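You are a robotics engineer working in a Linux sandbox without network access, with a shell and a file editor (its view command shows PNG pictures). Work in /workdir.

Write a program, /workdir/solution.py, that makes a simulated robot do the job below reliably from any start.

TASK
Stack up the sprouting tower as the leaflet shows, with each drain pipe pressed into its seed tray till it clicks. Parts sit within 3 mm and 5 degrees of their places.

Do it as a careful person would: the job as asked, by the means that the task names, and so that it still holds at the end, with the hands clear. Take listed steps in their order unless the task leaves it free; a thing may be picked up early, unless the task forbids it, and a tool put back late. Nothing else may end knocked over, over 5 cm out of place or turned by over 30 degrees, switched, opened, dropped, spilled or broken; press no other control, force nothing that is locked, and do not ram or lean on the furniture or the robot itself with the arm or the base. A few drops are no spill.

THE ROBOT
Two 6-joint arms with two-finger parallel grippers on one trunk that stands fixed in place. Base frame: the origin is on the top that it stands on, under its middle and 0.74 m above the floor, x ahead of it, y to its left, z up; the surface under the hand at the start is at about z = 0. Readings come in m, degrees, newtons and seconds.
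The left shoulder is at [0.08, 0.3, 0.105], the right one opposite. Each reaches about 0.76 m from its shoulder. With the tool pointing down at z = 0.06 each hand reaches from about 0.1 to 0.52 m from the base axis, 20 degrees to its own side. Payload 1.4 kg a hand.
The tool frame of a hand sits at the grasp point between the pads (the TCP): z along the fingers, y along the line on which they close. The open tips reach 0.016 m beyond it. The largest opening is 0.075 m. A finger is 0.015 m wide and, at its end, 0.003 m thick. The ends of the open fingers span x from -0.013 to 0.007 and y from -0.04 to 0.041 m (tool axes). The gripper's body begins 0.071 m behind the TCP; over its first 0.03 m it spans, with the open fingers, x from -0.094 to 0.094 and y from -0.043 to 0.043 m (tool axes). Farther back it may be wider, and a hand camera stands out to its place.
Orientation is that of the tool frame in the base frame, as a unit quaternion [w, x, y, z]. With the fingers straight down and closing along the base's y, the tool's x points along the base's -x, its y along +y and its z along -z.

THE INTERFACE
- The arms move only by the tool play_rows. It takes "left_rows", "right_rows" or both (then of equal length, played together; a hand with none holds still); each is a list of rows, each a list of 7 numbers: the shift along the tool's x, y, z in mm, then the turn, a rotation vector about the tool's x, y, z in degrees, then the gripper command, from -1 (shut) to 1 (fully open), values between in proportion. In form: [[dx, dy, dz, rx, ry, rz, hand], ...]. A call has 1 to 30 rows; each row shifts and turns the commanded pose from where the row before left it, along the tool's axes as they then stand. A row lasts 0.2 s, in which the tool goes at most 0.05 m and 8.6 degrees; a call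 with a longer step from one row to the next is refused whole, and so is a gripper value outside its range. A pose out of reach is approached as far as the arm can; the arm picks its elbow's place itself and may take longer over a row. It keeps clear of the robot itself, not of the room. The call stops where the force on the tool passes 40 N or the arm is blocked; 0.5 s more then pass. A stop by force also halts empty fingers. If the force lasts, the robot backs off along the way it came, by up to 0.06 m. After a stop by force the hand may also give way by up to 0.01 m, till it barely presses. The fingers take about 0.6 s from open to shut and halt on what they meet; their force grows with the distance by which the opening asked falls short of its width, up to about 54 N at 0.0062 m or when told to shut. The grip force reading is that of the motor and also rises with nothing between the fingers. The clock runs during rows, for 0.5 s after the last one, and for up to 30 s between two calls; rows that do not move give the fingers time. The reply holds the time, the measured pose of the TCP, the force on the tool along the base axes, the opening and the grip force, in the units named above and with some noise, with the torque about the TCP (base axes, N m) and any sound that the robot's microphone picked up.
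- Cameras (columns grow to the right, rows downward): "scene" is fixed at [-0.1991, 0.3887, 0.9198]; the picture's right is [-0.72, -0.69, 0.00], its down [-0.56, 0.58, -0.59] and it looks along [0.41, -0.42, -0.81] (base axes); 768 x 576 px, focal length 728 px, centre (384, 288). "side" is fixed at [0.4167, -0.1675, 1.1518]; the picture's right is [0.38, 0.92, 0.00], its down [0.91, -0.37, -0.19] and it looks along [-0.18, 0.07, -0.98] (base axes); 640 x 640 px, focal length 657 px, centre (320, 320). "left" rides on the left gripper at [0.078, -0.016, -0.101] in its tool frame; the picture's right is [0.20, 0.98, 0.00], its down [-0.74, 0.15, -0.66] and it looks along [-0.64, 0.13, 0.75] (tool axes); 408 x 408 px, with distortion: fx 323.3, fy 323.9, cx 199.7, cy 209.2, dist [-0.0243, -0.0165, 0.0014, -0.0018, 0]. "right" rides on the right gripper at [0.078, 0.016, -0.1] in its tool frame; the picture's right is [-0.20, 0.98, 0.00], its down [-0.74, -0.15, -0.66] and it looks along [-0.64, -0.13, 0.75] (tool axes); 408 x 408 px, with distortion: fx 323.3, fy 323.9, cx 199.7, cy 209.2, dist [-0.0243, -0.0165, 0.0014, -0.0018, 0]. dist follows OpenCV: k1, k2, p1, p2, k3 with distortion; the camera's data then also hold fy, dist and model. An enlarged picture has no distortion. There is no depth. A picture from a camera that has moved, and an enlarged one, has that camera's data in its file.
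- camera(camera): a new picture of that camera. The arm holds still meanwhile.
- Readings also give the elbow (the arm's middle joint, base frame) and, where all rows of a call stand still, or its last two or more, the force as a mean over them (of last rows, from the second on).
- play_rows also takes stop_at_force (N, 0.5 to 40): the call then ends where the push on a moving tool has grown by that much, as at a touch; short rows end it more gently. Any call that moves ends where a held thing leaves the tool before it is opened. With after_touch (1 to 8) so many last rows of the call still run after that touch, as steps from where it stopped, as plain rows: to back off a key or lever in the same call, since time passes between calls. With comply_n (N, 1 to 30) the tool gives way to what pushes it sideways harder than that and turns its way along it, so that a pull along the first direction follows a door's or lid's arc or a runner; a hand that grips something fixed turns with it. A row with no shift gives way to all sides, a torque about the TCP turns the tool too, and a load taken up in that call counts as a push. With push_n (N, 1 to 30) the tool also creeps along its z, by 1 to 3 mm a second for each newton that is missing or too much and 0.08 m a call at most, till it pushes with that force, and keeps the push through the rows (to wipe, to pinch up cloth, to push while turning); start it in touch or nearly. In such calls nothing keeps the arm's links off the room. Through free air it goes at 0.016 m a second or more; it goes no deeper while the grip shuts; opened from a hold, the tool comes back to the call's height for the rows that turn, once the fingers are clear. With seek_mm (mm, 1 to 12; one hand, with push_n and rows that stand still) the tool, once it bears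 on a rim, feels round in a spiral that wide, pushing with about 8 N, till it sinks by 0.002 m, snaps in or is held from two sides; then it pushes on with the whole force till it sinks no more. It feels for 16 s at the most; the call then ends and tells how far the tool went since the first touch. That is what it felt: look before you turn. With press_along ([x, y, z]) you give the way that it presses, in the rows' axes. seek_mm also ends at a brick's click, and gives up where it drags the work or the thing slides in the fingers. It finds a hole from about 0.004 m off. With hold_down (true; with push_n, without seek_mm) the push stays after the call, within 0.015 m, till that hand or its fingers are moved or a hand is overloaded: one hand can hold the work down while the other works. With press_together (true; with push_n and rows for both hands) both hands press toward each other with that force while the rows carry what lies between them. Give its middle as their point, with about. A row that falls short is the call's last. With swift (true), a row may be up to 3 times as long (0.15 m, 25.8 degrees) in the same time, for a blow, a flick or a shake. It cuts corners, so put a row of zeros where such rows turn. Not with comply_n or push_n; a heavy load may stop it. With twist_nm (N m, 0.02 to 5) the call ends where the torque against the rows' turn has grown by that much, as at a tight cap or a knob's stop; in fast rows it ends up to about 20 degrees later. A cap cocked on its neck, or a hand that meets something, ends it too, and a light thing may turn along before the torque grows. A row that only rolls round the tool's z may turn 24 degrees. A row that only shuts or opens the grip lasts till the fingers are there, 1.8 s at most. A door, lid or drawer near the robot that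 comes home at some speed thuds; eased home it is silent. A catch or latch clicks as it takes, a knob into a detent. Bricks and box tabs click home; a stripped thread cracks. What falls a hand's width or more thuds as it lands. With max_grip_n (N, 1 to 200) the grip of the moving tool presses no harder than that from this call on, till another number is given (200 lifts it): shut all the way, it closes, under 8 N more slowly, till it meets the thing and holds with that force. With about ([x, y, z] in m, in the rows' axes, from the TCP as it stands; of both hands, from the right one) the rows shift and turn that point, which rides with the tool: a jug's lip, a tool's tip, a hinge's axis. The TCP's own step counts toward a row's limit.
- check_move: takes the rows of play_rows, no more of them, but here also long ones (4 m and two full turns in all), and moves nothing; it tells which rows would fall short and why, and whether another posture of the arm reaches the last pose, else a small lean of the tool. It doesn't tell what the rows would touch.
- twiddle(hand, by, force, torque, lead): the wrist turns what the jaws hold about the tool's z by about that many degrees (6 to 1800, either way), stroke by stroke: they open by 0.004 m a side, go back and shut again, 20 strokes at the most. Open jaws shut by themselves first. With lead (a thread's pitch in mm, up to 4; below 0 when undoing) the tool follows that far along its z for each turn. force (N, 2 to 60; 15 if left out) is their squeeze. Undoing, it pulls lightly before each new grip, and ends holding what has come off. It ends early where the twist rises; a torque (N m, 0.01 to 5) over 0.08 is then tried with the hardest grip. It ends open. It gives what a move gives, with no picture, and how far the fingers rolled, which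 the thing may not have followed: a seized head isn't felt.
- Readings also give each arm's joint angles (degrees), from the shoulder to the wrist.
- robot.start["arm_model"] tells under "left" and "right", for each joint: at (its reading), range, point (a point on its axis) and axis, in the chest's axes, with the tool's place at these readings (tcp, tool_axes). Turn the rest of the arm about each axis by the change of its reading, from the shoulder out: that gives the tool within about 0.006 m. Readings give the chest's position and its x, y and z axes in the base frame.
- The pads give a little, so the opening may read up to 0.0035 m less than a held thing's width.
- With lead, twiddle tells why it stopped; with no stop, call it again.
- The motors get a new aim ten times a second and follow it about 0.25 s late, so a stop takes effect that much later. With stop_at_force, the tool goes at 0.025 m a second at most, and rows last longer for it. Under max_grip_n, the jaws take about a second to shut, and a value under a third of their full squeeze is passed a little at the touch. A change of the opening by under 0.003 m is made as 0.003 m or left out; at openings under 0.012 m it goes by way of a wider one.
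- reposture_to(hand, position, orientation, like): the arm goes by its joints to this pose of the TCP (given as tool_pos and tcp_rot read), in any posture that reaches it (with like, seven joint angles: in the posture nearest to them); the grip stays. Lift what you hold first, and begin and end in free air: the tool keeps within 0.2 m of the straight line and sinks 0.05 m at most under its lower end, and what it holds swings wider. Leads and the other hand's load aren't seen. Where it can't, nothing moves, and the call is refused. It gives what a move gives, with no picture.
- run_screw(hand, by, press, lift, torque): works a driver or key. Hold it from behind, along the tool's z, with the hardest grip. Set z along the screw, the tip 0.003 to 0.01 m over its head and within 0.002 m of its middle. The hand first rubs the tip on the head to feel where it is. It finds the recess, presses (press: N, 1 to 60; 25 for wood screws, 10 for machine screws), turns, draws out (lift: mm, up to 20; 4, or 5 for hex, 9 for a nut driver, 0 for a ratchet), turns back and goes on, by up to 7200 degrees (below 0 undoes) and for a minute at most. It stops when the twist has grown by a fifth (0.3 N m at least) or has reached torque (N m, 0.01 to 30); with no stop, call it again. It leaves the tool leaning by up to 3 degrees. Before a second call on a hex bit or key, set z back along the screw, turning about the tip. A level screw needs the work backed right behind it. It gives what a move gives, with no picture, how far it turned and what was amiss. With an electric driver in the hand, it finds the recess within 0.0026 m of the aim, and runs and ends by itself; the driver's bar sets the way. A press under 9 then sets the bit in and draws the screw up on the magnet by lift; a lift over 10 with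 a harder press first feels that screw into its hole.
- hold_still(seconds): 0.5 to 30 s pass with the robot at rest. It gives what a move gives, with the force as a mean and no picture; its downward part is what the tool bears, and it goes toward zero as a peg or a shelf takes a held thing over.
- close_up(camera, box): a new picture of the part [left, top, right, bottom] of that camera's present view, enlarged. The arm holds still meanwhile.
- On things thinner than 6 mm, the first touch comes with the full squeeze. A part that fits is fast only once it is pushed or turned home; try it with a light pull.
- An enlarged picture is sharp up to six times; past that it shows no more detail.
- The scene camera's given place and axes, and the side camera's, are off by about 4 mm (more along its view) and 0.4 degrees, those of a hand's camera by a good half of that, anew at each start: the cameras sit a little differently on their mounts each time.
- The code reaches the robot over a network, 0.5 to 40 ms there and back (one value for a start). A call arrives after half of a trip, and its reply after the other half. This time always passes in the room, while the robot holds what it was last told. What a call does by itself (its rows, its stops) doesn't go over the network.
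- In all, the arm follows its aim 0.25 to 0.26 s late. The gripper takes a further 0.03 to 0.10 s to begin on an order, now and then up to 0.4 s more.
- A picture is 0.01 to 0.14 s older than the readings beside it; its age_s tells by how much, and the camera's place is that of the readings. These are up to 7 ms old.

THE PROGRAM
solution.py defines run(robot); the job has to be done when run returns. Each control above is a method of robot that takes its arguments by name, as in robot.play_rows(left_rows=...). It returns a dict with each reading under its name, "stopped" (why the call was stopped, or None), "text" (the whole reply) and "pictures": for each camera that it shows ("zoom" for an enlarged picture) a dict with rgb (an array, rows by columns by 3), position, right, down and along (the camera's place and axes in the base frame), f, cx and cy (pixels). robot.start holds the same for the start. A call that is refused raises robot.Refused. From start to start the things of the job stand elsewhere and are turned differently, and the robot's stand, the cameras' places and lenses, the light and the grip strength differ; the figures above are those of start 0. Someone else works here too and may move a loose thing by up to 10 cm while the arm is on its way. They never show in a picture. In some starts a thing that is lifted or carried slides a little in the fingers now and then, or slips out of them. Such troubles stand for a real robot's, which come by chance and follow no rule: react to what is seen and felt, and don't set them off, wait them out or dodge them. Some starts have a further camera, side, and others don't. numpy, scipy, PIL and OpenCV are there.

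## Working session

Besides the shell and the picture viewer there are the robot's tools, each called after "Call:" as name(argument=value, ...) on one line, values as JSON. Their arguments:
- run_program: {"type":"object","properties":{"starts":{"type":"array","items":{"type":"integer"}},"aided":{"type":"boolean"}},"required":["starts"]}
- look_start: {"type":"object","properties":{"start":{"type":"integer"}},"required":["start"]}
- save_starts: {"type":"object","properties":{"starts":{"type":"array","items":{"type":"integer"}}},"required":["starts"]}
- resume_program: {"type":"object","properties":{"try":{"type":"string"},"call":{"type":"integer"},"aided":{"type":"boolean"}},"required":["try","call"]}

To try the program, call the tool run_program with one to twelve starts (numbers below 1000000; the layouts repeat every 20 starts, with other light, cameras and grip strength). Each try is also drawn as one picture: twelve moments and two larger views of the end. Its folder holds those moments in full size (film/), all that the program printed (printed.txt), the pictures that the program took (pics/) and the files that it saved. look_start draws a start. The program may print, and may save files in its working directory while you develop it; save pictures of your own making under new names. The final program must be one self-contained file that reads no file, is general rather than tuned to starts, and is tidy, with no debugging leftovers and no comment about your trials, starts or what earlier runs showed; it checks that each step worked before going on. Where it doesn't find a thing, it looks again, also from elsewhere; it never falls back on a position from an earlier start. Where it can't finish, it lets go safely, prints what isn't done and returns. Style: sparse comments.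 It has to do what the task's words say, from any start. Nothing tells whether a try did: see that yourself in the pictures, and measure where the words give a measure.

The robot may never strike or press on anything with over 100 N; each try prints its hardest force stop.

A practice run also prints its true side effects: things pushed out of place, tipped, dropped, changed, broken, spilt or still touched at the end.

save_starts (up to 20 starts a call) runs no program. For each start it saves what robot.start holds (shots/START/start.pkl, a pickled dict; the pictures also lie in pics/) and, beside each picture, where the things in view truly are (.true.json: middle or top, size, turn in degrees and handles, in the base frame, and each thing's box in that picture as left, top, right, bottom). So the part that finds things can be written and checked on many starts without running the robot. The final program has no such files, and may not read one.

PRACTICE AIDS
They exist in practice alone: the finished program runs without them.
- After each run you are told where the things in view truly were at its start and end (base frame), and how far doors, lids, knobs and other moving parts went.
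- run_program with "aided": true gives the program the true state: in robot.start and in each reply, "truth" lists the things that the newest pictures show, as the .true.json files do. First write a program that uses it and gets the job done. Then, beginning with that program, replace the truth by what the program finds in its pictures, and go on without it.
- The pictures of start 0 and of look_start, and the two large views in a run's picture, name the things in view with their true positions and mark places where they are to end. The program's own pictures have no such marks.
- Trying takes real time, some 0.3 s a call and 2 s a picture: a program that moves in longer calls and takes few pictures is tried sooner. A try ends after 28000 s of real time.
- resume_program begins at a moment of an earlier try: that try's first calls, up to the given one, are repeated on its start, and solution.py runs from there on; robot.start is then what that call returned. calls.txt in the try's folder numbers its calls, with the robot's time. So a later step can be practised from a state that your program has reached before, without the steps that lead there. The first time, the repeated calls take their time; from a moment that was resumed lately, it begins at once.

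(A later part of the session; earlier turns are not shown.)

Call:
run_program(starts=[230,232,234,235,236,237,238,239,240,241,243,251])

```text
start 230: the program ran to its end; ended at 1130 s after 1102 calls; force stops 0; side effects: none; picture: runs/031_start230/film.png
truly, at the start (base frame, m): sprouter basin middle [0.321, -0.118, 0.023], turned 58.0 degrees; seed tray middle [0.232, 0.251, 0.029], turned -159.0 degrees; seed mesh middle [0.437, -0.303, 0.017], turned -90.0 degrees; siphon bell middle [0.276, 0.11, 0.022], turned -133.0 degrees; seed tray middle [0.492, 0.23, 0.029], turned 133.0 degrees; seed mesh middle [0.488, -0.491, 0.017], turned 162.0 degrees; siphon bell middle [0.26, 0.043, 0.022], turned -90.0 degrees; seed tray middle [0.437, 0.043, 0.032], turned -90.0 degrees; seed mesh middle [0.283, -0.504, 0.017], turned 38.0 degrees; siphon bell middle [0.26, -0.001, 0.022], turned -90.0 degrees; sprouter lid middle [0.245, -0.335, 0.024], turned 60.0 degrees; drain pipe middle [0.295, 0.058, 0.015], turned -121.0 degrees; drain pipe middle [0.339, 0.045, 0.015], turned -38.0 degrees; drain pipe middle [0.219, 0.156, 0.012], turned 172.0 degrees; sprouting tower mesh board middle [0.365, -0.375, 0.004], turned -90.0 degrees; sprouting tower tray board middle [0.365, 0.115, 0.009], turned -90.0 degrees
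truly, at the end (base frame, m): sprouter basin middle [0.321, -0.118, 0.023], turned 58.0 degrees; seed tray middle [0.321, -0.117, 0.062], turned 150.0 degrees; seed mesh middle [0.32, -0.117, 0.099], turned -50.0 degrees; siphon bell middle [0.322, -0.117, 0.144], turned -155.0 degrees; seed tray middle [0.322, -0.117, 0.142], turned 82.0 degrees; seed mesh middle [0.321, -0.117, 0.139], turned -127.0 degrees; siphon bell middle [0.32, -0.117, 0.104], turned -110.0 degrees; seed tray middle [0.321, -0.118, 0.102], turned -120.0 degrees; seed mesh middle [0.322, -0.117, 0.059], turned 118.0 degrees; siphon bell middle [0.321, -0.117, 0.064], turned -99.0 degrees; sprouter lid middle [0.322, -0.118, 0.174], turned 129.0 degrees; drain pipe middle [0.322, -0.117, 0.139], turned 55.0 degrees; drain pipe middle [0.321, -0.118, 0.099], turned 58.0 degrees; drain pipe middle [0.321, -0.117, 0.059], turned -167.0 degrees; address label middle [0.3, 0.54, 0.075], turned -90.0 degrees; label feeder middle [0.326, 0.54, 0.038], turned -90.0 degrees

start 232: the program ran to its end; ended at 3431 s after 2180 calls; force stops 0; side effects: none; picture: runs/031_start232/film.png
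truly, at the start (base frame, m): sprouter basin middle [0.301, -0.141, 0.023], turned -82.0 degrees; seed tray middle [0.236, 0.216, 0.03], turned -38.0 degrees; seed mesh middle [0.402, -0.302, 0.017], turned 152.0 degrees; siphon bell middle [0.242, 0.084, 0.022], turned -95.0 degrees; seed tray middle [0.479, 0.179, 0.031], turned -166.0 degrees; seed mesh middle [0.461, -0.5, 0.017], turned -66.0 degrees; siphon bell middle [0.238, 0.04, 0.022], turned -95.0 degrees; seed tray middle [0.414, 0.023, 0.032], turned -95.0 degrees; seed mesh middle [0.258, -0.52, 0.016], turned -157.0 degrees; siphon bell middle [0.234, -0.004, 0.022], turned -95.0 degrees; sprouter lid middle [0.251, -0.371, 0.024], turned 98.0 degrees; drain pipe middle [0.28, 0.058, 0.015], turned -139.0 degrees; drain pipe middle [0.374, 0.131, 0.015], turned -15.0 degrees; drain pipe middle [0.293, -0.009, 0.022], turned -95.0 degrees; sprouting tower mesh board middle [0.365, -0.375, 0.004], turned -90.0 degrees; sprouting tower tray board middle [0.349, 0.102, 0.009], turned -95.0 degrees
truly, at the end (base frame, m): sprouter basin middle [0.301, -0.141, 0.023], turned -82.0 degrees; seed tray middle [0.301, -0.141, 0.062], turned -87.0 degrees; seed mesh middle [0.3, -0.141, 0.059], turned -175.0 degrees; siphon bell middle [0.242, 0.084, 0.022], turned -95.0 degrees; seed tray middle [0.299, -0.139, 0.142], turned 160.0 degrees; seed mesh middle [0.461, -0.5, 0.017], turned -66.0 degrees; siphon bell middle [0.3, -0.14, 0.104], turned -125.0 degrees; seed tray middle [0.3, -0.14, 0.102], turned -115.0 degrees; seed mesh middle [0.3, -0.14, 0.099], turned -58.0 degrees; siphon bell middle [0.3, -0.141, 0.064], turned -116.0 degrees; sprouter lid middle [0.251, -0.371, 0.024], turned 98.0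 degrees; drain pipe middle [0.255, -0.133, 0.138], turned 168.0 degrees; drain pipe middle [0.3, -0.14, 0.099], turned 10.0 degrees; drain pipe middle [0.301, -0.141, 0.059], turned -126.0 degrees; pepper relish jar middle [0.097, 0.535, 0.022], turned -99.0 degrees; berry jam jar middle [0.179, 0.535, 0.022], turned -81.0 degrees
Setback: the right arm stopped: stopped in row 7 (left hand): the held thing left the tool; the commanded pose is now the measured one
Setback: the pipe lies otherwise than thought
Setback: the pipe lies otherwise than thought
Setback: the pipe is not where it was
Setback: no way to get at a pipe
Setback: no way to get at a pipe
Setback: no way to get at a pipe
Setback: no way to get at a pipe
Setback: no way to get at a pipe
Setback: no way to get at a pipe
Setback: no way to get at a pipe
Setback: no way to get at a pipe
Setback: no way to get at a pipe
Setback: no way to get at a pipe
Setback: no way to get at a pipe
Setback: no way to get at a pipe
Not done: pipe, mesh, bell, lid

start 234: the program ran to its end; ended at 1069 s after 1072 calls; force stops 0; side effects: none; picture: runs/031_start234/film.png
truly, at the start (base frame, m): sprouter basin middle [0.374, -0.069, 0.023], turned 148.0 degrees; seed tray middle [0.258, 0.243, 0.032], turned 89.0 degrees; seed mesh middle [0.437, -0.253, 0.017], turned -90.0 degrees; siphon bell middle [0.26, 0.137, 0.022], turned -90.0 degrees; seed tray middle [0.474, 0.265, 0.031], turned 59.0 degrees; seed mesh middle [0.495, -0.442, 0.017], turned -7.0 degrees; siphon bell middle [0.26, 0.093, 0.022], turned -90.0 degrees; seed tray middle [0.437, 0.093, 0.032], turned -90.0 degrees; seed mesh middle [0.262, -0.47, 0.016], turned -137.0 degrees; siphon bell middle [0.26,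 0.049, 0.022], turned -90.0 degrees; sprouter lid middle [0.305, -0.243, 0.024], turned 99.0 degrees; drain pipe middle [0.297, 0.052, 0.015], turned -61.0 degrees; drain pipe middle [0.208, 0.15, 0.012], turned -161.0 degrees; drain pipe middle [0.353, 0.054, 0.015], turned 13.0 degrees; sprouting tower mesh board middle [0.365, -0.325, 0.004], turned -90.0 degrees; sprouting tower tray board middle [0.365, 0.165, 0.009], turned -90.0 degrees
truly, at the end (base frame, m): sprouter basin middle [0.374, -0.069, 0.023], turned 148.0 degrees; seed tray middle [0.375, -0.069, 0.062], turned 58.0 degrees; seed mesh middle [0.375, -0.068, 0.059], turned -61.0 degrees; siphon bell middle [0.374, -0.069, 0.144], turned -121.0 degrees; seed tray middle [0.374, -0.068, 0.142], turned -51.0 degrees; seed mesh middle [0.373, -0.069, 0.139], turned 54.0 degrees; siphon bell middle [0.374, -0.068, 0.104], turned -120.0 degrees; seed tray middle [0.374, -0.068, 0.102], turned -96.0 degrees; seed mesh middle [0.373, -0.068, 0.099], turned -45.0 degrees; siphon bell middle [0.374, -0.068, 0.064], turned -107.0 degrees; sprouter lid middle [0.375, -0.069, 0.174], turned 119.0 degrees; drain pipe middle [0.374, -0.068, 0.139], turned 67.0 degrees; drain pipe middle [0.374, -0.068, 0.099], turned 171.0 degrees; drain pipe middle [0.375, -0.069, 0.059], turned 67.0 degrees; label feeder middle [0.326, 0.59, 0.038], turned -90.0 degrees; sprouting tower mesh board middle [0.365, -0.325, 0.004], turned -90.0 degrees

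start 235: the program ran to its end; ended at 1278 s after 1176 calls; force stops 0; side effects: none; picture: runs/031_start235/film.png
truly, at the start (base frame, m): sprouter basin middle [0.359, -0.114, 0.023], turned -86.0 degrees; seed tray middle [0.245, 0.228, 0.03], turned -174.0 degrees; seed mesh middle [0.437, -0.303, 0.017], turned -90.0 degrees; siphon bell middle [0.286, 0.135, 0.022], turned -173.0 degrees; seed tray middle [0.444, 0.254, 0.032], turned -105.0 degrees; seed mesh middle [0.509, -0.457, 0.016], turned 77.0 degrees; siphon bell middle [0.212, 0.041, 0.013], turned -90.0 degrees; seed tray middle [0.437, 0.043, 0.032], turned -90.0 degrees; seed mesh middle [0.234, -0.473, 0.017], turned 90.0 degrees; siphon bell middle [0.214, -0.001, 0.013], turned -90.0 degrees; sprouter lid middle [0.259, -0.276, 0.024], turned 60.0 degrees; drain pipe middle [0.345, 0.075, 0.015], turned -26.0 degrees; drain pipe middle [0.448, 0.124, 0.015], turned -51.0 degrees; drain pipe middle [0.397, 0.157, 0.015], turned 74.0 degrees; sprouting tower mesh board middle [0.365, -0.375, 0.004], turned -90.0 degrees; sprouting tower tray board middle [0.365, 0.115, 0.009], turned -90.0 degrees
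truly, at the end (base frame, m): sprouter basin middle [0.36, -0.114, 0.023], turned -86.0 degrees; seed tray middle [0.361, -0.114, 0.062], turned 135.0 degrees; seed mesh middle [0.362, -0.113, 0.099], turned -60.0 degrees; siphon bell middle [0.362, -0.114, 0.064], turned 158.0 degrees; seed tray middle [0.361, -0.113, 0.142], turned 146.0 degrees; seed mesh middle [0.361, -0.113, 0.139], turned 127.0 degrees; siphon bell middle [0.361, -0.113, 0.144], turned -39.0 degrees; seed tray middle [0.363, -0.113, 0.102], turned -100.0 degrees; seed mesh middle [0.361, -0.113, 0.059], turned 170.0 degrees; siphon bell middle [0.362, -0.114, 0.104], turned -180.0 degrees; sprouter lid middle [0.361, -0.114, 0.174], turned 110.0 degrees; drain pipe middle [0.361, -0.113, 0.139], turned 12.0 degrees; drain pipe middle [0.363, -0.113, 0.099], turned 52.0 degrees; drain pipe middle [0.361, -0.114, 0.059], turned 104.0 degrees; address label middle [0.3, 0.54, 0.075], turned -90.0 degrees; label feeder middle [0.326, 0.54, 0.038], turned -90.0 degrees
Setback: the bell lies otherwise than thought
Setback: the fingers did not get round the tray
Setback: the pipe is not where it was
Setback: the bell is not where it was

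start 236: the program ran to its end; ended at 872 s after 860 calls; force stops 0; side effects: none; picture: runs/031_start236/film.png
truly, at the start (base frame, m): sprouter basin middle [0.321, -0.112, 0.023], turned 171.0 degrees; seed tray middle [0.266, 0.2, 0.032], turned 167.0 degrees; seed mesh middle [0.416, -0.297, 0.017], turned -95.0 degrees; siphon bell middle [0.26, 0.087, 0.022], turned -90.0 degrees; seed tray middle [0.442, 0.218, 0.032], turned -91.0 degrees; seed mesh middle [0.467, -0.478, 0.016], turned -83.0 degrees; siphon bell middle [0.236, 0.045, 0.022], turned 2.0 degrees; seed tray middle [0.437, 0.043, 0.032], turned -90.0 degrees; seed mesh middle [0.239, -0.479, 0.017], turned 2.0 degrees; siphon bell middle [0.28, -0.013, 0.022], turned -169.0 degrees; sprouter lid middle [0.272, -0.284, 0.024], turned -95.0 degrees; drain pipe middle [0.32, 0.087, 0.022], turned -90.0 degrees; drain pipe middle [0.32, 0.043, 0.022], turned -90.0 degrees; drain pipe middle [0.284, 0.035, 0.016], turned -127.0 degrees; sprouting tower mesh board middle [0.338, -0.362, 0.004], turned -95.0 degrees; sprouting tower tray board middle [0.365, 0.115, 0.009], turned -90.0 degrees
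truly, at the end (base frame, m): sprouter basin middle [0.321, -0.112, 0.023], turned 171.0 degrees; seed tray middle [0.32, -0.113, 0.062], turned 128.0 degrees; seed mesh middle [0.321, -0.113, 0.099], turned -55.0 degrees; siphon bell middle [0.32, -0.112, 0.144], turned -109.0 degrees; seed tray middle [0.32, -0.112, 0.142], turned -92.0 degrees; seed mesh middle [0.32, -0.112, 0.139], turned -24.0 degrees; siphon bell middle [0.322, -0.113, 0.104], turned -18.0 degrees; seed tray middle [0.321, -0.112, 0.102], turned -119.0 degrees; seed mesh middle [0.32, -0.113, 0.059], turned 82.0 degrees; siphon bell middle [0.319, -0.113, 0.064], turned 147.0 degrees; sprouter lid middle [0.32, -0.112, 0.174], turned -45.0 degrees; drain pipe middle [0.321, -0.112, 0.099], turned -79.0 degrees; drain pipe middle [0.32, -0.113, 0.059], turned -152.0 degrees; drain pipe middle [0.32, -0.112, 0.139], turned 65.0 degrees; pepper relish jar middle [0.097, 0.535, 0.022], turned -99.0 degrees; berry jam jar middle [0.179, 0.535, 0.022], turned -81.0 degrees

start 237: the program ran to its end; ended at 1056 s after 982 calls; force stops 0; side effects: none; picture: runs/031_start237/film.png
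truly, at the start (base frame, m): sprouter basin middle [0.242, -0.172, 0.023], turned 127.0 degrees; seed tray middle [0.231, 0.178, 0.029], turned -56.0 degrees; seed mesh middle [0.437, -0.353, 0.017], turned -90.0 degrees; siphon bell middle [0.275, 0.038, 0.022], turned 69.0 degrees; seed tray middle [0.437, 0.137, 0.032], turned -90.0 degrees; seed mesh middle [0.482, -0.564, 0.017], turned -133.0 degrees; siphon bell middle [0.204, 0.048, 0.013], turned -98.0 degrees; seed tray middle [0.437, -0.007, 0.032], turned -90.0 degrees; seed mesh middle [0.293, -0.497, 0.017], turned -90.0 degrees; siphon bell middle [0.272, -0.045, 0.022], turned -122.0 degrees; sprouter lid middle [0.233, -0.341, 0.024], turned -1.0 degrees; drain pipe middle [0.32, 0.037, 0.022], turned -90.0 degrees; drain pipe middle [0.323, 0.014, 0.015], turned -115.0 degrees; drain pipe middle [0.354, -0.062, 0.015], turned -85.0 degrees; sprouting tower mesh board middle [0.365, -0.425, 0.004], turned -90.0 degrees; label feeder middle [0.326, 0.49, 0.038], turned -90.0 degrees
truly, at the end (base frame, m): sprouter basin middle [0.242, -0.172, 0.023], turned 127.0 degrees; seed tray middle [0.243, -0.173, 0.102], turned -125.0 degrees; seed mesh middle [0.244, -0.172, 0.099], turned -49.0 degrees; siphon bell middle [0.244, -0.172, 0.104], turned 39.0 degrees; seed tray middle [0.242, -0.172, 0.062], turned -109.0 degrees; seed mesh middle [0.243, -0.171, 0.139], turned -63.0 degrees; siphon bell middle [0.244, -0.172, 0.144], turned -170.0 degrees; seed tray middle [0.243, -0.172, 0.142], turned -100.0 degrees; seed mesh middle [0.243, -0.172, 0.059], turned -20.0 degrees; siphon bell middle [0.243, -0.172, 0.064], turned -143.0 degrees; sprouter lid middle [0.243, -0.172, 0.174], turned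 69.0 degrees; drain pipe middle [0.242, -0.172, 0.059], turned -135.0 degrees; drain pipe middle [0.243, -0.172, 0.139], turned 101.0 degrees; drain pipe middle [0.243, -0.173, 0.099], turned 46.0 degrees; address label middle [0.3, 0.49, 0.075], turned -90.0 degrees; berry jam jar middle [0.179, 0.485, 0.022], turned -81.0 degrees
Setback: the pipe lies otherwise than thought
Setback: the left arm stopped: out of reach

start 238: the program ran to its end; ended at 1091 s after 1057 calls; force stops 0; side effects: none; picture: runs/031_start238/film.png
truly, at the start (base frame, m): sprouter basin middle [0.304, -0.073, 0.023], turned 132.0 degrees; seed tray middle [0.264, 0.302, 0.03], turned 147.0 degrees; seed mesh middle [0.437, -0.253, 0.017], turned -90.0 degrees; siphon bell middle [0.27, 0.188, 0.022], turned -142.0 degrees; seed tray middle [0.466, 0.31, 0.029], turned -146.0 degrees; seed mesh middle [0.449, -0.418, 0.017], turned -133.0 degrees; siphon bell middle [0.233, 0.099, 0.022], turned -90.0 degrees; seed tray middle [0.437, 0.093, 0.032], turned -90.0 degrees; seed mesh middle [0.256, -0.41, 0.017], turned 35.0 degrees; siphon bell middle [0.26, 0.049, 0.022], turned -90.0 degrees; sprouter lid middle [0.293, -0.253, 0.024], turned -90.0 degrees; drain pipe middle [0.326, 0.116, 0.016], turned -136.0 degrees; drain pipe middle [0.32, 0.093, 0.022], turned -90.0 degrees; drain pipe middle [0.32, 0.049, 0.022], turned -90.0 degrees; sprouting tower mesh board middle [0.365, -0.325, 0.004], turned -90.0 degrees; sprouting tower tray board middle [0.365, 0.165, 0.009], turned -90.0 degrees
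truly, at the end (base frame, m): sprouter basin middle [0.304, -0.073, 0.023], turned 132.0 degrees; seed tray middle [0.304, -0.071, 0.142], turned 33.0 degrees; seed mesh middle [0.304, -0.072, 0.099], turned -60.0 degrees; siphon bell middle [0.304, -0.071, 0.144], turned -172.0 degrees; seed tray middle [0.303, -0.072, 0.102], turned 107.0 degrees; seed mesh middle [0.304, -0.071, 0.139], turned -73.0 degrees; siphon bell middle [0.303, -0.073, 0.104], turned -114.0 degrees; seed tray middle [0.303, -0.073, 0.062], turned -92.0 degrees; seed mesh middle [0.303, -0.072, 0.059], turned 105.0 degrees; siphon bell middle [0.303, -0.072, 0.064], turned -109.0 degrees; sprouter lid middle [0.304, -0.072, 0.174], turned -63.0 degrees; drain pipe middle [0.304, -0.071, 0.139], turned 50.0 degrees; drain pipe middle [0.303, -0.072, 0.099], turned -107.0 degrees; drain pipe middle [0.303, -0.073, 0.059], turned -123.0 degrees; address label middle [0.3, 0.59, 0.075], turned -90.0 degrees; label feeder middle [0.326, 0.59, 0.038], turned -90.0 degrees
Setback: the pipe has gone from its place
Setback: the pipe lies otherwise than thought

start 239: the program ran to its end; ended at 1077 s after 1024 calls; force stops 0; side effects: none; picture: runs/031_start239/film.png
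truly, at the start (base frame, m): sprouter basin middle [0.304, -0.128, 0.023], turned -80.0 degrees; seed tray middle [0.277, 0.262, 0.03], turned 179.0 degrees; seed mesh middle [0.418, -0.282, 0.017], turned -100.0 degrees; siphon bell middle [0.276, 0.122, 0.022], turned 67.0 degrees; seed tray middle [0.486, 0.252, 0.029], turned 72.0 degrees; seed mesh middle [0.475, -0.52, 0.016], turned -47.0 degrees; siphon bell middle [0.26, 0.043, 0.022], turned -90.0 degrees; seed tray middle [0.437, 0.043, 0.032], turned -90.0 degrees; seed mesh middle [0.251, -0.459, 0.017], turned 27.0 degrees; siphon bell middle [0.26, -0.001, 0.022], turned -90.0 degrees; sprouter lid middle [0.222, -0.293, 0.023], turned -171.0 degrees; drain pipe middle [0.345, 0.127, 0.015], turned 96.0 degrees; drain pipe middle [0.357, 0.08, 0.015], turned -4.0 degrees; drain pipe middle [0.306, -0.013, 0.015], turned -147.0 degrees; sprouting tower mesh board middle [0.365, -0.375, 0.004], turned -90.0 degrees; sprouting tower tray board middle [0.365, 0.115, 0.009], turned -90.0 degrees
truly, at the end (base frame, m): sprouter basin middle [0.304, -0.128, 0.023], turned -80.0 degrees; seed tray middle [0.304, -0.128, 0.102], turned 139.0 degrees; seed mesh middle [0.304, -0.129, 0.059], turned -60.0 degrees; siphon bell middle [0.305, -0.128, 0.144], turned 47.0 degrees; seed tray middle [0.305, -0.128, 0.142], turned -37.0 degrees; seed mesh middle [0.305, -0.128, 0.139], turned 21.0 degrees; siphon bell middle [0.304, -0.129, 0.104], turned -110.0 degrees; seed tray middle [0.304, -0.129, 0.062], turned -110.0 degrees; seed mesh middle [0.304, -0.129, 0.099], turned 107.0 degrees; siphon bell middle [0.303, -0.129, 0.064], turned -110.0 degrees; sprouter lid middle [0.304, -0.128, 0.174],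 turned -101.0 degrees; drain pipe middle [0.304, -0.128, 0.099], turned 132.0 degrees; drain pipe middle [0.305, -0.128, 0.139], turned 24.0 degrees; drain pipe middle [0.304, -0.129, 0.059], turned 71.0 degrees; pepper relish jar middle [0.097, 0.535, 0.022], turned -99.0 degrees; berry jam jar middle [0.179, 0.535, 0.022], turned -81.0 degrees
Setback: the mesh is not where it was

start 240: the program ran to its end; ended at 1040 s after 1001 calls; force stops 0; side effects: none; picture: runs/031_start240/film.png
truly, at the start (base frame, m): sprouter basin middle [0.261, -0.133, 0.023], turned -29.0 degrees; seed tray middle [0.245, 0.259, 0.031], turned 52.0 degrees; seed mesh middle [0.387, -0.303, 0.017], turned -90.0 degrees; siphon bell middle [0.191, 0.123, 0.022], turned -147.0 degrees; seed tray middle [0.452, 0.25, 0.029], turned 93.0 degrees; seed mesh middle [0.382, -0.492, 0.017], turned -115.0 degrees; siphon bell middle [0.214, 0.073, 0.022], turned -138.0 degrees; seed tray middle [0.387, 0.043, 0.032], turned -90.0 degrees; seed mesh middle [0.172, -0.484, 0.016], turned -130.0 degrees; siphon bell middle [0.434, 0.133, 0.022], turned 91.0 degrees; sprouter lid middle [0.243, -0.303, 0.024], turned -90.0 degrees; drain pipe middle [0.21, 0.029, 0.015], turned -40.0 degrees; drain pipe middle [0.356, 0.153, 0.015], turned -44.0 degrees; drain pipe middle [0.306, 0.014, 0.015], turned -38.0 degrees; sprouting tower mesh board middle [0.315, -0.375, 0.004], turned -90.0 degrees; sprouting tower tray board middle [0.315, 0.115, 0.009], turned -90.0 degrees
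truly, at the end (base frame, m): sprouter basin middle [0.261, -0.133, 0.023], turned -29.0 degrees; seed tray middle [0.26, -0.133, 0.102], turned 15.0 degrees; seed mesh middle [0.261, -0.134, 0.059], turned -50.0 degrees; siphon bell middle [0.261, -0.132, 0.104], turned -178.0 degrees; seed tray middle [0.262, -0.133, 0.142], turned 43.0 degrees; seed mesh middle [0.262, -0.132, 0.139], turned -45.0 degrees; siphon bell middle [0.26, -0.134, 0.064], turned -168.0 degrees; seed tray middle [0.261, -0.134, 0.062], turned -101.0 degrees; seed mesh middle [0.261, -0.133, 0.099], turned -20.0 degrees; sprouter lid middle [0.261, -0.133, 0.174], turned -20.0 degrees; drain pipe middle [0.261, -0.134, 0.059], turned -1.0 degrees; drain pipe middle [0.26, -0.133, 0.099], turned 108.0 degrees; address label middle [0.25, 0.54, 0.075], turned -90.0 degrees; berry jam jar middle [0.129, 0.535, 0.022], turned -81.0 degrees; pepper relish jar middle [0.047, 0.535, 0.022], turned -99.0 degrees; label feeder middle [0.276, 0.54, 0.038], turned -90.0 degrees

start 241: the program ran to its end; ended at 1076 s after 1025 calls; force stops 0; side effects: none; picture: runs/031_start241/film.png
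truly, at the start (base frame, m): sprouter basin middle [0.286, -0.124, 0.023], turned -90.0 degrees; seed tray middle [0.248, 0.21, 0.031], turned -18.0 degrees; seed mesh middle [0.411, -0.3, 0.017], turned -90.0 degrees; siphon bell middle [0.281, 0.089, 0.022], turned -176.0 degrees; seed tray middle [0.496, 0.255, 0.029], turned -10.0 degrees; seed mesh middle [0.39, -0.453, 0.017], turned -174.0 degrees; siphon bell middle [0.202, 0.085, 0.013], turned 79.0 degrees; seed tray middle [0.437, 0.043, 0.032], turned -90.0 degrees; seed mesh middle [0.224, -0.516, 0.016], turned 57.0 degrees; siphon bell middle [0.272, -0.009, 0.022], turned 148.0 degrees; sprouter lid middle [0.223, -0.294, 0.024], turned -54.0 degrees; drain pipe middle [0.35, 0.031, 0.015], turned 156.0 degrees; drain pipe middle [0.287, 0.052, 0.015], turned 149.0 degrees; drain pipe middle [0.32, -0.001, 0.022], turned -90.0 degrees; sprouting tower mesh board middle [0.339, -0.372, 0.004], turned -90.0 degrees; sprouting tower tray board middle [0.365, 0.115, 0.009], turned -90.0 degrees
truly, at the end (base frame, m): sprouter basin middle [0.286, -0.124, 0.023], turned -90.0 degrees; seed tray middle [0.286, -0.125, 0.062], turned -58.0 degrees; seed mesh middle [0.287, -0.125, 0.059], turned -51.0 degrees; siphon bell middle [0.287, -0.124, 0.104], turned 164.0 degrees; seed tray middle [0.286, -0.125, 0.142], turned -64.0 degrees; seed mesh middle [0.287, -0.124, 0.099], turned -104.0 degrees; siphon bell middle [0.286, -0.125, 0.144], turned 147.0 degrees; seed tray middle [0.287, -0.124, 0.102], turned -111.0 degrees; seed mesh middle [0.287, -0.126, 0.139], turned 157.0 degrees; siphon bell middle [0.287, -0.125, 0.064], turned 138.0 degrees; sprouter lid middle [0.286, -0.124, 0.174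], turned 16.0 degrees; drain pipe middle [0.286, -0.125, 0.139], turned 31.0 degrees; drain pipe middle [0.287, -0.124, 0.099], turned 88.0 degrees; drain pipe middle [0.286, -0.125, 0.059], turned -111.0 degrees; address label middle [0.3, 0.54, 0.075], turned -90.0 degrees; sprouting tower mesh board middle [0.339, -0.372, 0.004], turned -90.0 degrees

start 243: the program ran to its end; ended at 978 s after 940 calls; force stops 0; side effects: none; picture: runs/031_start243/film.png
truly, at the start (base frame, m): sprouter basin middle [0.282, -0.119, 0.023], turned -101.0 degrees; seed tray middle [0.314, 0.204, 0.032], turned -178.0 degrees; seed mesh middle [0.437, -0.303, 0.017], turned -90.0 degrees; siphon bell middle [0.26, 0.087, 0.022], turned -90.0 degrees; seed tray middle [0.477, 0.237, 0.03], turned -8.0 degrees; seed mesh middle [0.454, -0.462, 0.017], turned 86.0 degrees; siphon bell middle [0.26, 0.043, 0.022], turned -90.0 degrees; seed tray middle [0.437, 0.043, 0.032], turned -90.0 degrees; seed mesh middle [0.261, -0.457, 0.017], turned 107.0 degrees; siphon bell middle [0.26, -0.001, 0.022], turned -90.0 degrees; sprouter lid middle [0.222, -0.303, 0.023], turned -163.0 degrees; drain pipe middle [0.32, 0.087, 0.022], turned -90.0 degrees; drain pipe middle [0.411, 0.139, 0.015], turned 32.0 degrees; drain pipe middle [0.355, -0.064, 0.008], turned 90.0 degrees; sprouting tower mesh board middle [0.365, -0.375, 0.004], turned -90.0 degrees; sprouting tower tray board middle [0.365, 0.115, 0.009], turned -90.0 degrees
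truly, at the end (base frame, m): sprouter basin middle [0.282, -0.119, 0.023], turned -101.0 degrees; seed tray middle [0.281, -0.12, 0.062], turned 172.0 degrees; seed mesh middle [0.282, -0.119, 0.099], turned -50.0 degrees; siphon bell middle [0.284, -0.12, 0.144], turned -112.0 degrees; seed tray middle [0.283, -0.12, 0.142], turned -60.0 degrees; seed mesh middle [0.283, -0.12, 0.139], turned 150.0 degrees; siphon bell middle [0.282, -0.119, 0.104], turned -110.0 degrees; seed tray middle [0.283, -0.119, 0.102], turned -110.0 degrees; seed mesh middle [0.281, -0.119, 0.059], turned -173.0 degrees; siphon bell middle [0.281, -0.12, 0.064], turned -110.0 degrees; sprouter lid middle [0.282, -0.12, 0.174], turned -83.0 degrees; drain pipe middle [0.281, -0.12, 0.059], turned -121.0 degrees; drain pipe middle [0.283, -0.12, 0.139], turned 173.0 degrees; drain pipe middle [0.283, -0.119, 0.099], turned 17.0 degrees; sprouting tower mesh board middle [0.365, -0.375, 0.004], turned -90.0 degrees

start 251: the program ran to its end; ended at 1123 s after 1018 calls; force stops 0; side effects: none; picture: runs/031_start251/film.png
truly, at the start (base frame, m): sprouter basin middle [0.318, -0.169, 0.023], turned 111.0 degrees; seed tray middle [0.247, 0.199, 0.032], turned 9.0 degrees; seed mesh middle [0.384, -0.346, 0.017], turned -92.0 degrees; siphon bell middle [0.23, 0.055, 0.022], turned -81.0 degrees; seed tray middle [0.387, 0.137, 0.032], turned -90.0 degrees; seed mesh middle [0.385, -0.539, 0.017], turned -51.0 degrees; siphon bell middle [0.269, 0.103, 0.022], turned -64.0 degrees; seed tray middle [0.387, -0.007, 0.032], turned -90.0 degrees; seed mesh middle [0.236, -0.485, 0.017], turned -92.0 degrees; siphon bell middle [0.22, -0.027, 0.022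], turned -96.0 degrees; sprouter lid middle [0.24, -0.341, 0.024], turned -92.0 degrees; drain pipe middle [0.294, 0.059, 0.016], turned 129.0 degrees; drain pipe middle [0.17, -0.029, 0.007], turned 152.0 degrees; drain pipe middle [0.288, -0.059, 0.016], turned -142.0 degrees; sprouting tower mesh board middle [0.31, -0.415, 0.004], turned -92.0 degrees; sprouting tower leaflet middle [0.573, -0.178, 0.133], turned -90.0 degrees
truly, at the end (base frame, m): sprouter basin middle [0.318, -0.169, 0.023], turned 111.0 degrees; seed tray middle [0.318, -0.17, 0.102], turned -32.0 degrees; seed mesh middle [0.317, -0.169, 0.059], turned -51.0 degrees; siphon bell middle [0.319, -0.17, 0.104], turned -109.0 degrees; seed tray middle [0.318, -0.169, 0.062], turned -100.0 degrees; seed mesh middle [0.319, -0.169, 0.139], turned 9.0 degrees; siphon bell middle [0.319, -0.169, 0.144], turned -104.0 degrees; seed tray middle [0.319, -0.169, 0.142], turned -100.0 degrees; seed mesh middle [0.318, -0.17, 0.099], turned -12.0 degrees; siphon bell middle [0.317, -0.169, 0.064], turned -126.0 degrees; sprouter lid middle [0.318, -0.168, 0.174], turned -22.0 degrees; drain pipe middle [0.318, -0.169, 0.059], turned 2.0 degrees; drain pipe middle [0.319, -0.169, 0.139], turned -56.0 degrees; drain pipe middle [0.318, -0.17, 0.099], turned -7.0 degrees; plum jam jar middle [0.129, 0.565, 0.022], turned -90.0 degrees; address label middle [0.25, 0.49, 0.075], turned -90.0 degrees
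Setback: the fingers missed the pipe
```

```bash
cd /workdir && cp solution.py dev/final_v2.py && rm -rf dev/src_v2 && cp -r src dev/src_v2 && ls runs/031_start232 runs/031_start240 && cat dev/fin.py && python3 dev/fin.py 031; grep -n "left the tool" runs/031_start232/calls.txt | head; ls runs/031_start232/pics | wc -l
```

```text
runs/031_start232:
calls.txt
film
film.png
pics
printed.txt
solution.py

runs/031_start240:
calls.txt
film
film.png
pics
printed.txt
solution.py
import sys,re,glob,numpy as np,collections
st=collections.defaultdict(list)
for d in sorted(sum((glob.glob(f'/workdir/runs/{a}*') for a in sys.argv[1:]),[])):
    last={}
    for l in open(d+'/events.txt'):
        if 'TRUE' in l:
            for m in re.finditer(r'(\w+)\((-?\d+),(-?\d+),(\d+)/(\d+)',l):
                z=int(m[4]);seat={'tray':62,'pipe':59,'mesh':59,'bell':64,'lid':174}.get(m[1])
                if seat and (z-seat)%40==0 and abs(int(m[2]))<9 and abs(int(m[3]))<9: last[m[1],z]=(int(m[2]),int(m[3]))
    print(d[-11:],' '.join(f'{k[0][0]}{k[1]}{v}'.replace(' ','') for k,v in last.items() if np.hypot(*v)>2.1))
    for k,v in last.items(): st[k].append(v)
for k in sorted(st): v=np.array(st[k]);print(k,len(v),v.mean(0).round(1),v.std(0).round(1),np.hypot(*v.T).max().round(1))
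1798Traceback (most recent call last):
  File "/workdir/dev/fin.py", line 5, in <module>
    for l in open(d+'/events.txt'):
             ~~~~^^^^^^^^^^^^^^^^^
FileNotFoundError: [Errno 2] No such file or directory: '/workdir/runs/031_start230/events.txt'
```

View /workdir/runs/031_start232/film.png

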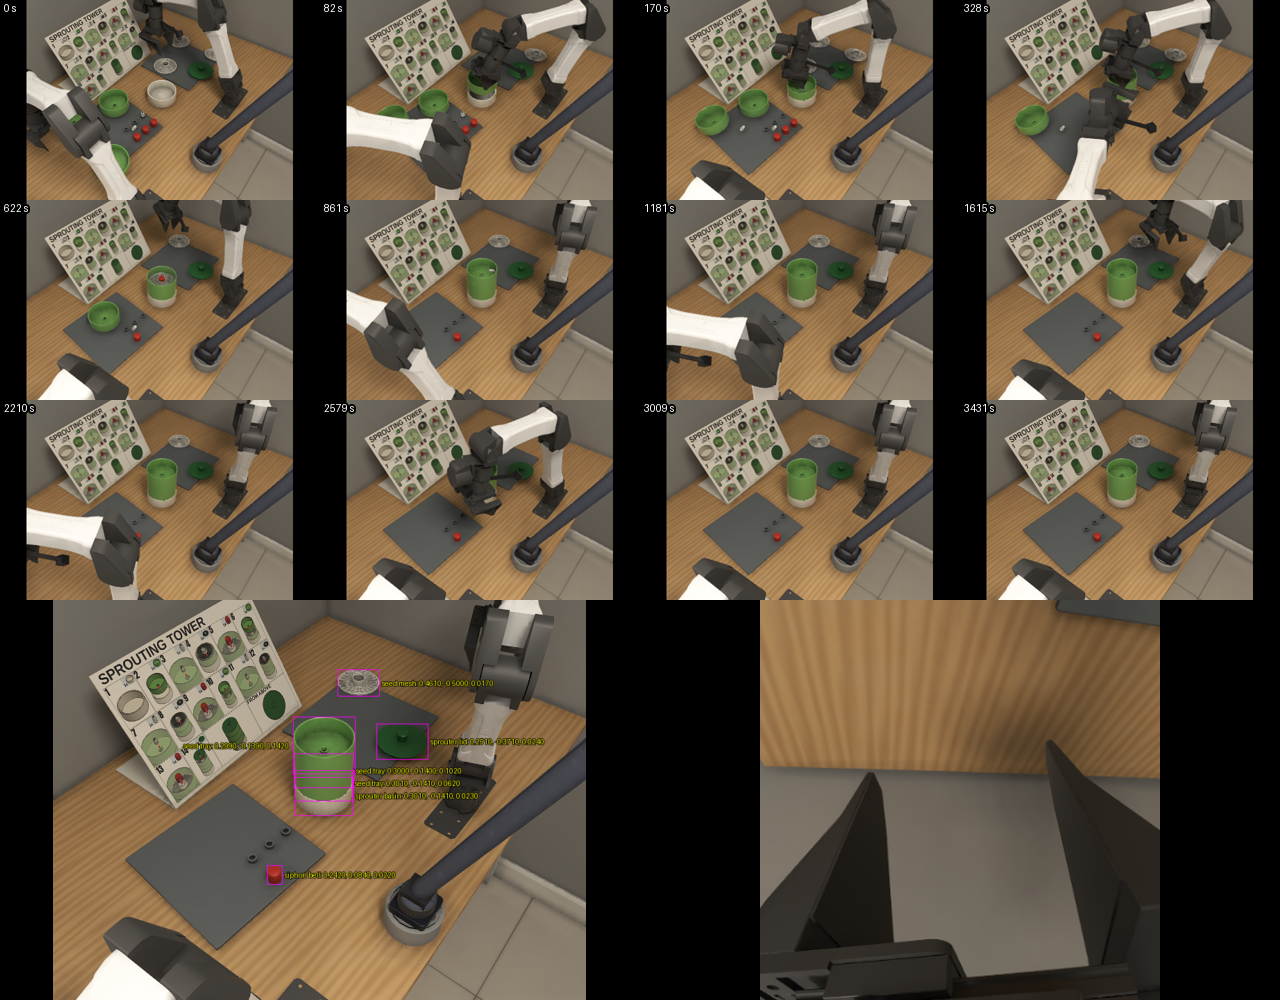

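View /workdir/runs/031_start240/film.png

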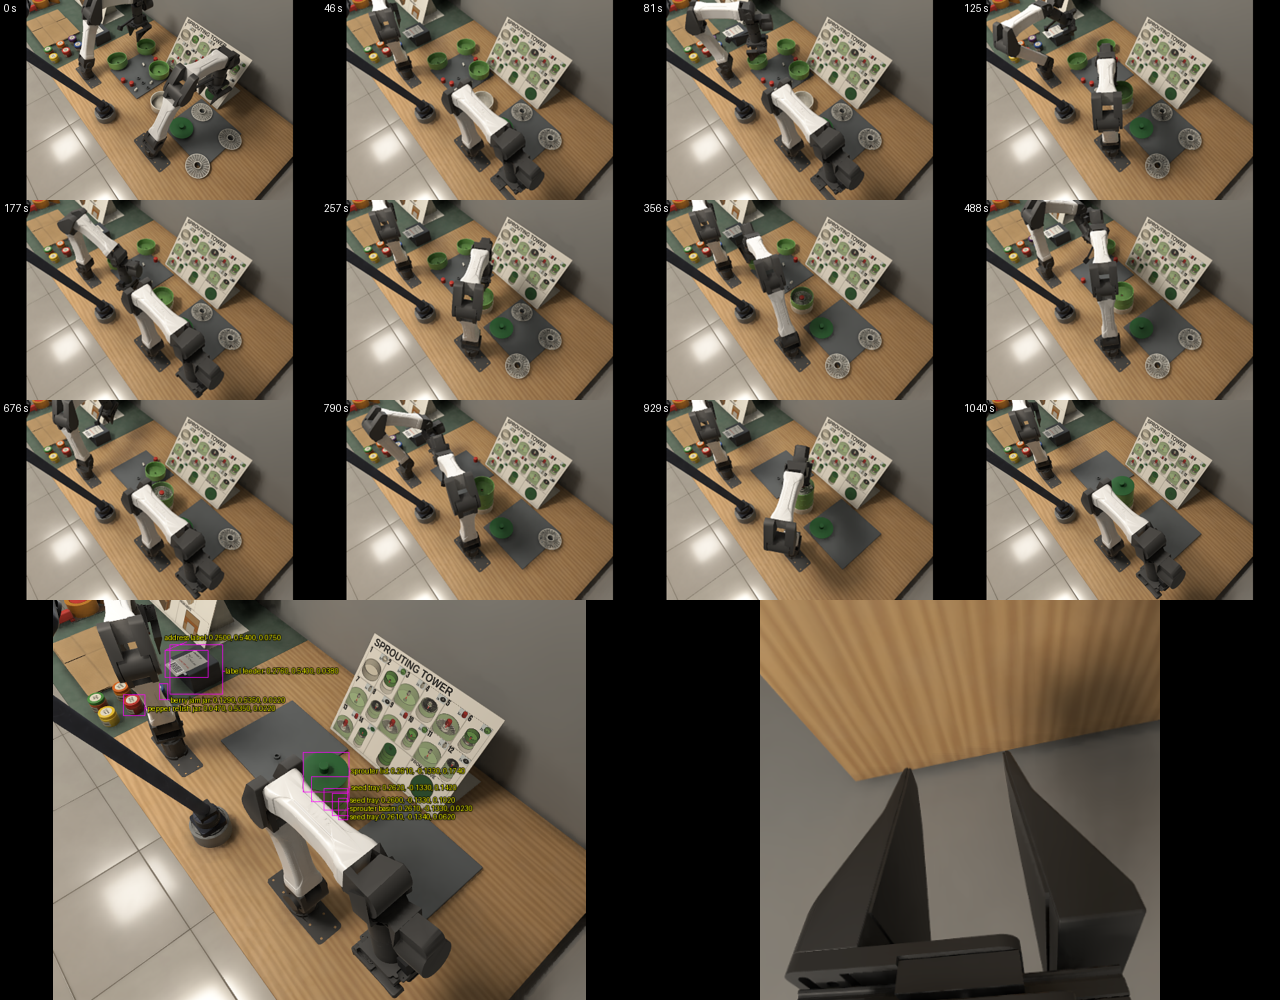

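```bash
cd /workdir && cat runs/031_start240/printed.txt | head; ls runs/031_start240/pics | tail -60 | tr '\n' ' '; echo; grep -n -i "click\|snap" runs/031_start240/calls.txt | head; head -5 runs/031_start232/calls.txt; cat show.py
```

```text
905_zoom.json 905_zoom.png 908_zoom.json 908_zoom.png 914_zoom.json 914_zoom.png 922_zoom.json 922_zoom.png 925_zoom.json 925_zoom.png 928_zoom.json 928_zoom.png 930_zoom.json 930_zoom.png 931_zoom.json 931_zoom.png 934_zoom.json 934_zoom.png 935_zoom.json 935_zoom.png 937_zoom.json 937_zoom.png 938_zoom.json 938_zoom.png 943_zoom.json 943_zoom.png 944_zoom.json 944_zoom.png 951_zoom.json 951_zoom.png 952_zoom.json 952_zoom.png 954_zoom.json 954_zoom.png 955_zoom.json 955_zoom.png 958_zoom.json 958_zoom.png 959_zoom.json 959_zoom.png 972_zoom.json 972_zoom.png 973_zoom.json 973_zoom.png 979_zoom.json 979_zoom.png 980_zoom.json 980_zoom.png 990_zoom.json 990_zoom.png 991_zoom.json 991_zoom.png 994_zoom.json 994_zoom.png 995_zoom.json 995_zoom.png 996_zoom.json 996_zoom.png 997_zoom.json 997_zoom.png 
1 0.1 s close_up
2 1.3 s reposture_to
3 4.9 s play_rows
4 4.9 s close_up
5 4.9 s close_up
import sys,glob,cv2,numpy as np,os
# show.py COLS SIZE run:n[,n..] ...   fit overlays (or the plain picture) of those calls
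cols,size=int(sys.argv[1]),int(sys.argv[2]);ims=[]
for a in sys.argv[3:]:
    run,ns=a.split(':');d=glob.glob(f'/workdir/runs/{run}')[0]
    calls=[int(l.split()[0]) for l in open(d+'/calls.txt') if 'close_up' in l]
    files=sorted(glob.glob(d+'/pics/*_zoom.png'),key=lambda f:int(os.path.basename(f).split('_')[0]))
    F=dict(zip(calls[len(calls)-len(files):],files))
    for n in ns.split(','):
        k=int(''.join(c for c in n if c.isdigit()));w=''.join(c for c in n if c.isalpha())
        fs=[] if w=='raw' else sorted(glob.glob(f'{d}/fit/{k:04d}_{w}*.jpg'))
        im=cv2.imread(fs[0] if fs else F[k])
        if not fs: cv2.putText(im,str(k),(4,14),0,0.5,(0,255,255),1)
        ims.append(cv2.resize(im,(size,size),interpolation=cv2.INTER_AREA if im.shape[0]>size else cv2.INTER_CUBIC))
while len(ims)%cols: ims.append(ims[0]*0)
cv2.imwrite('/tmp/m.png',np.vstack([np.hstack(ims[i:i+cols]) for i in range(0,len(ims),cols)]))
```

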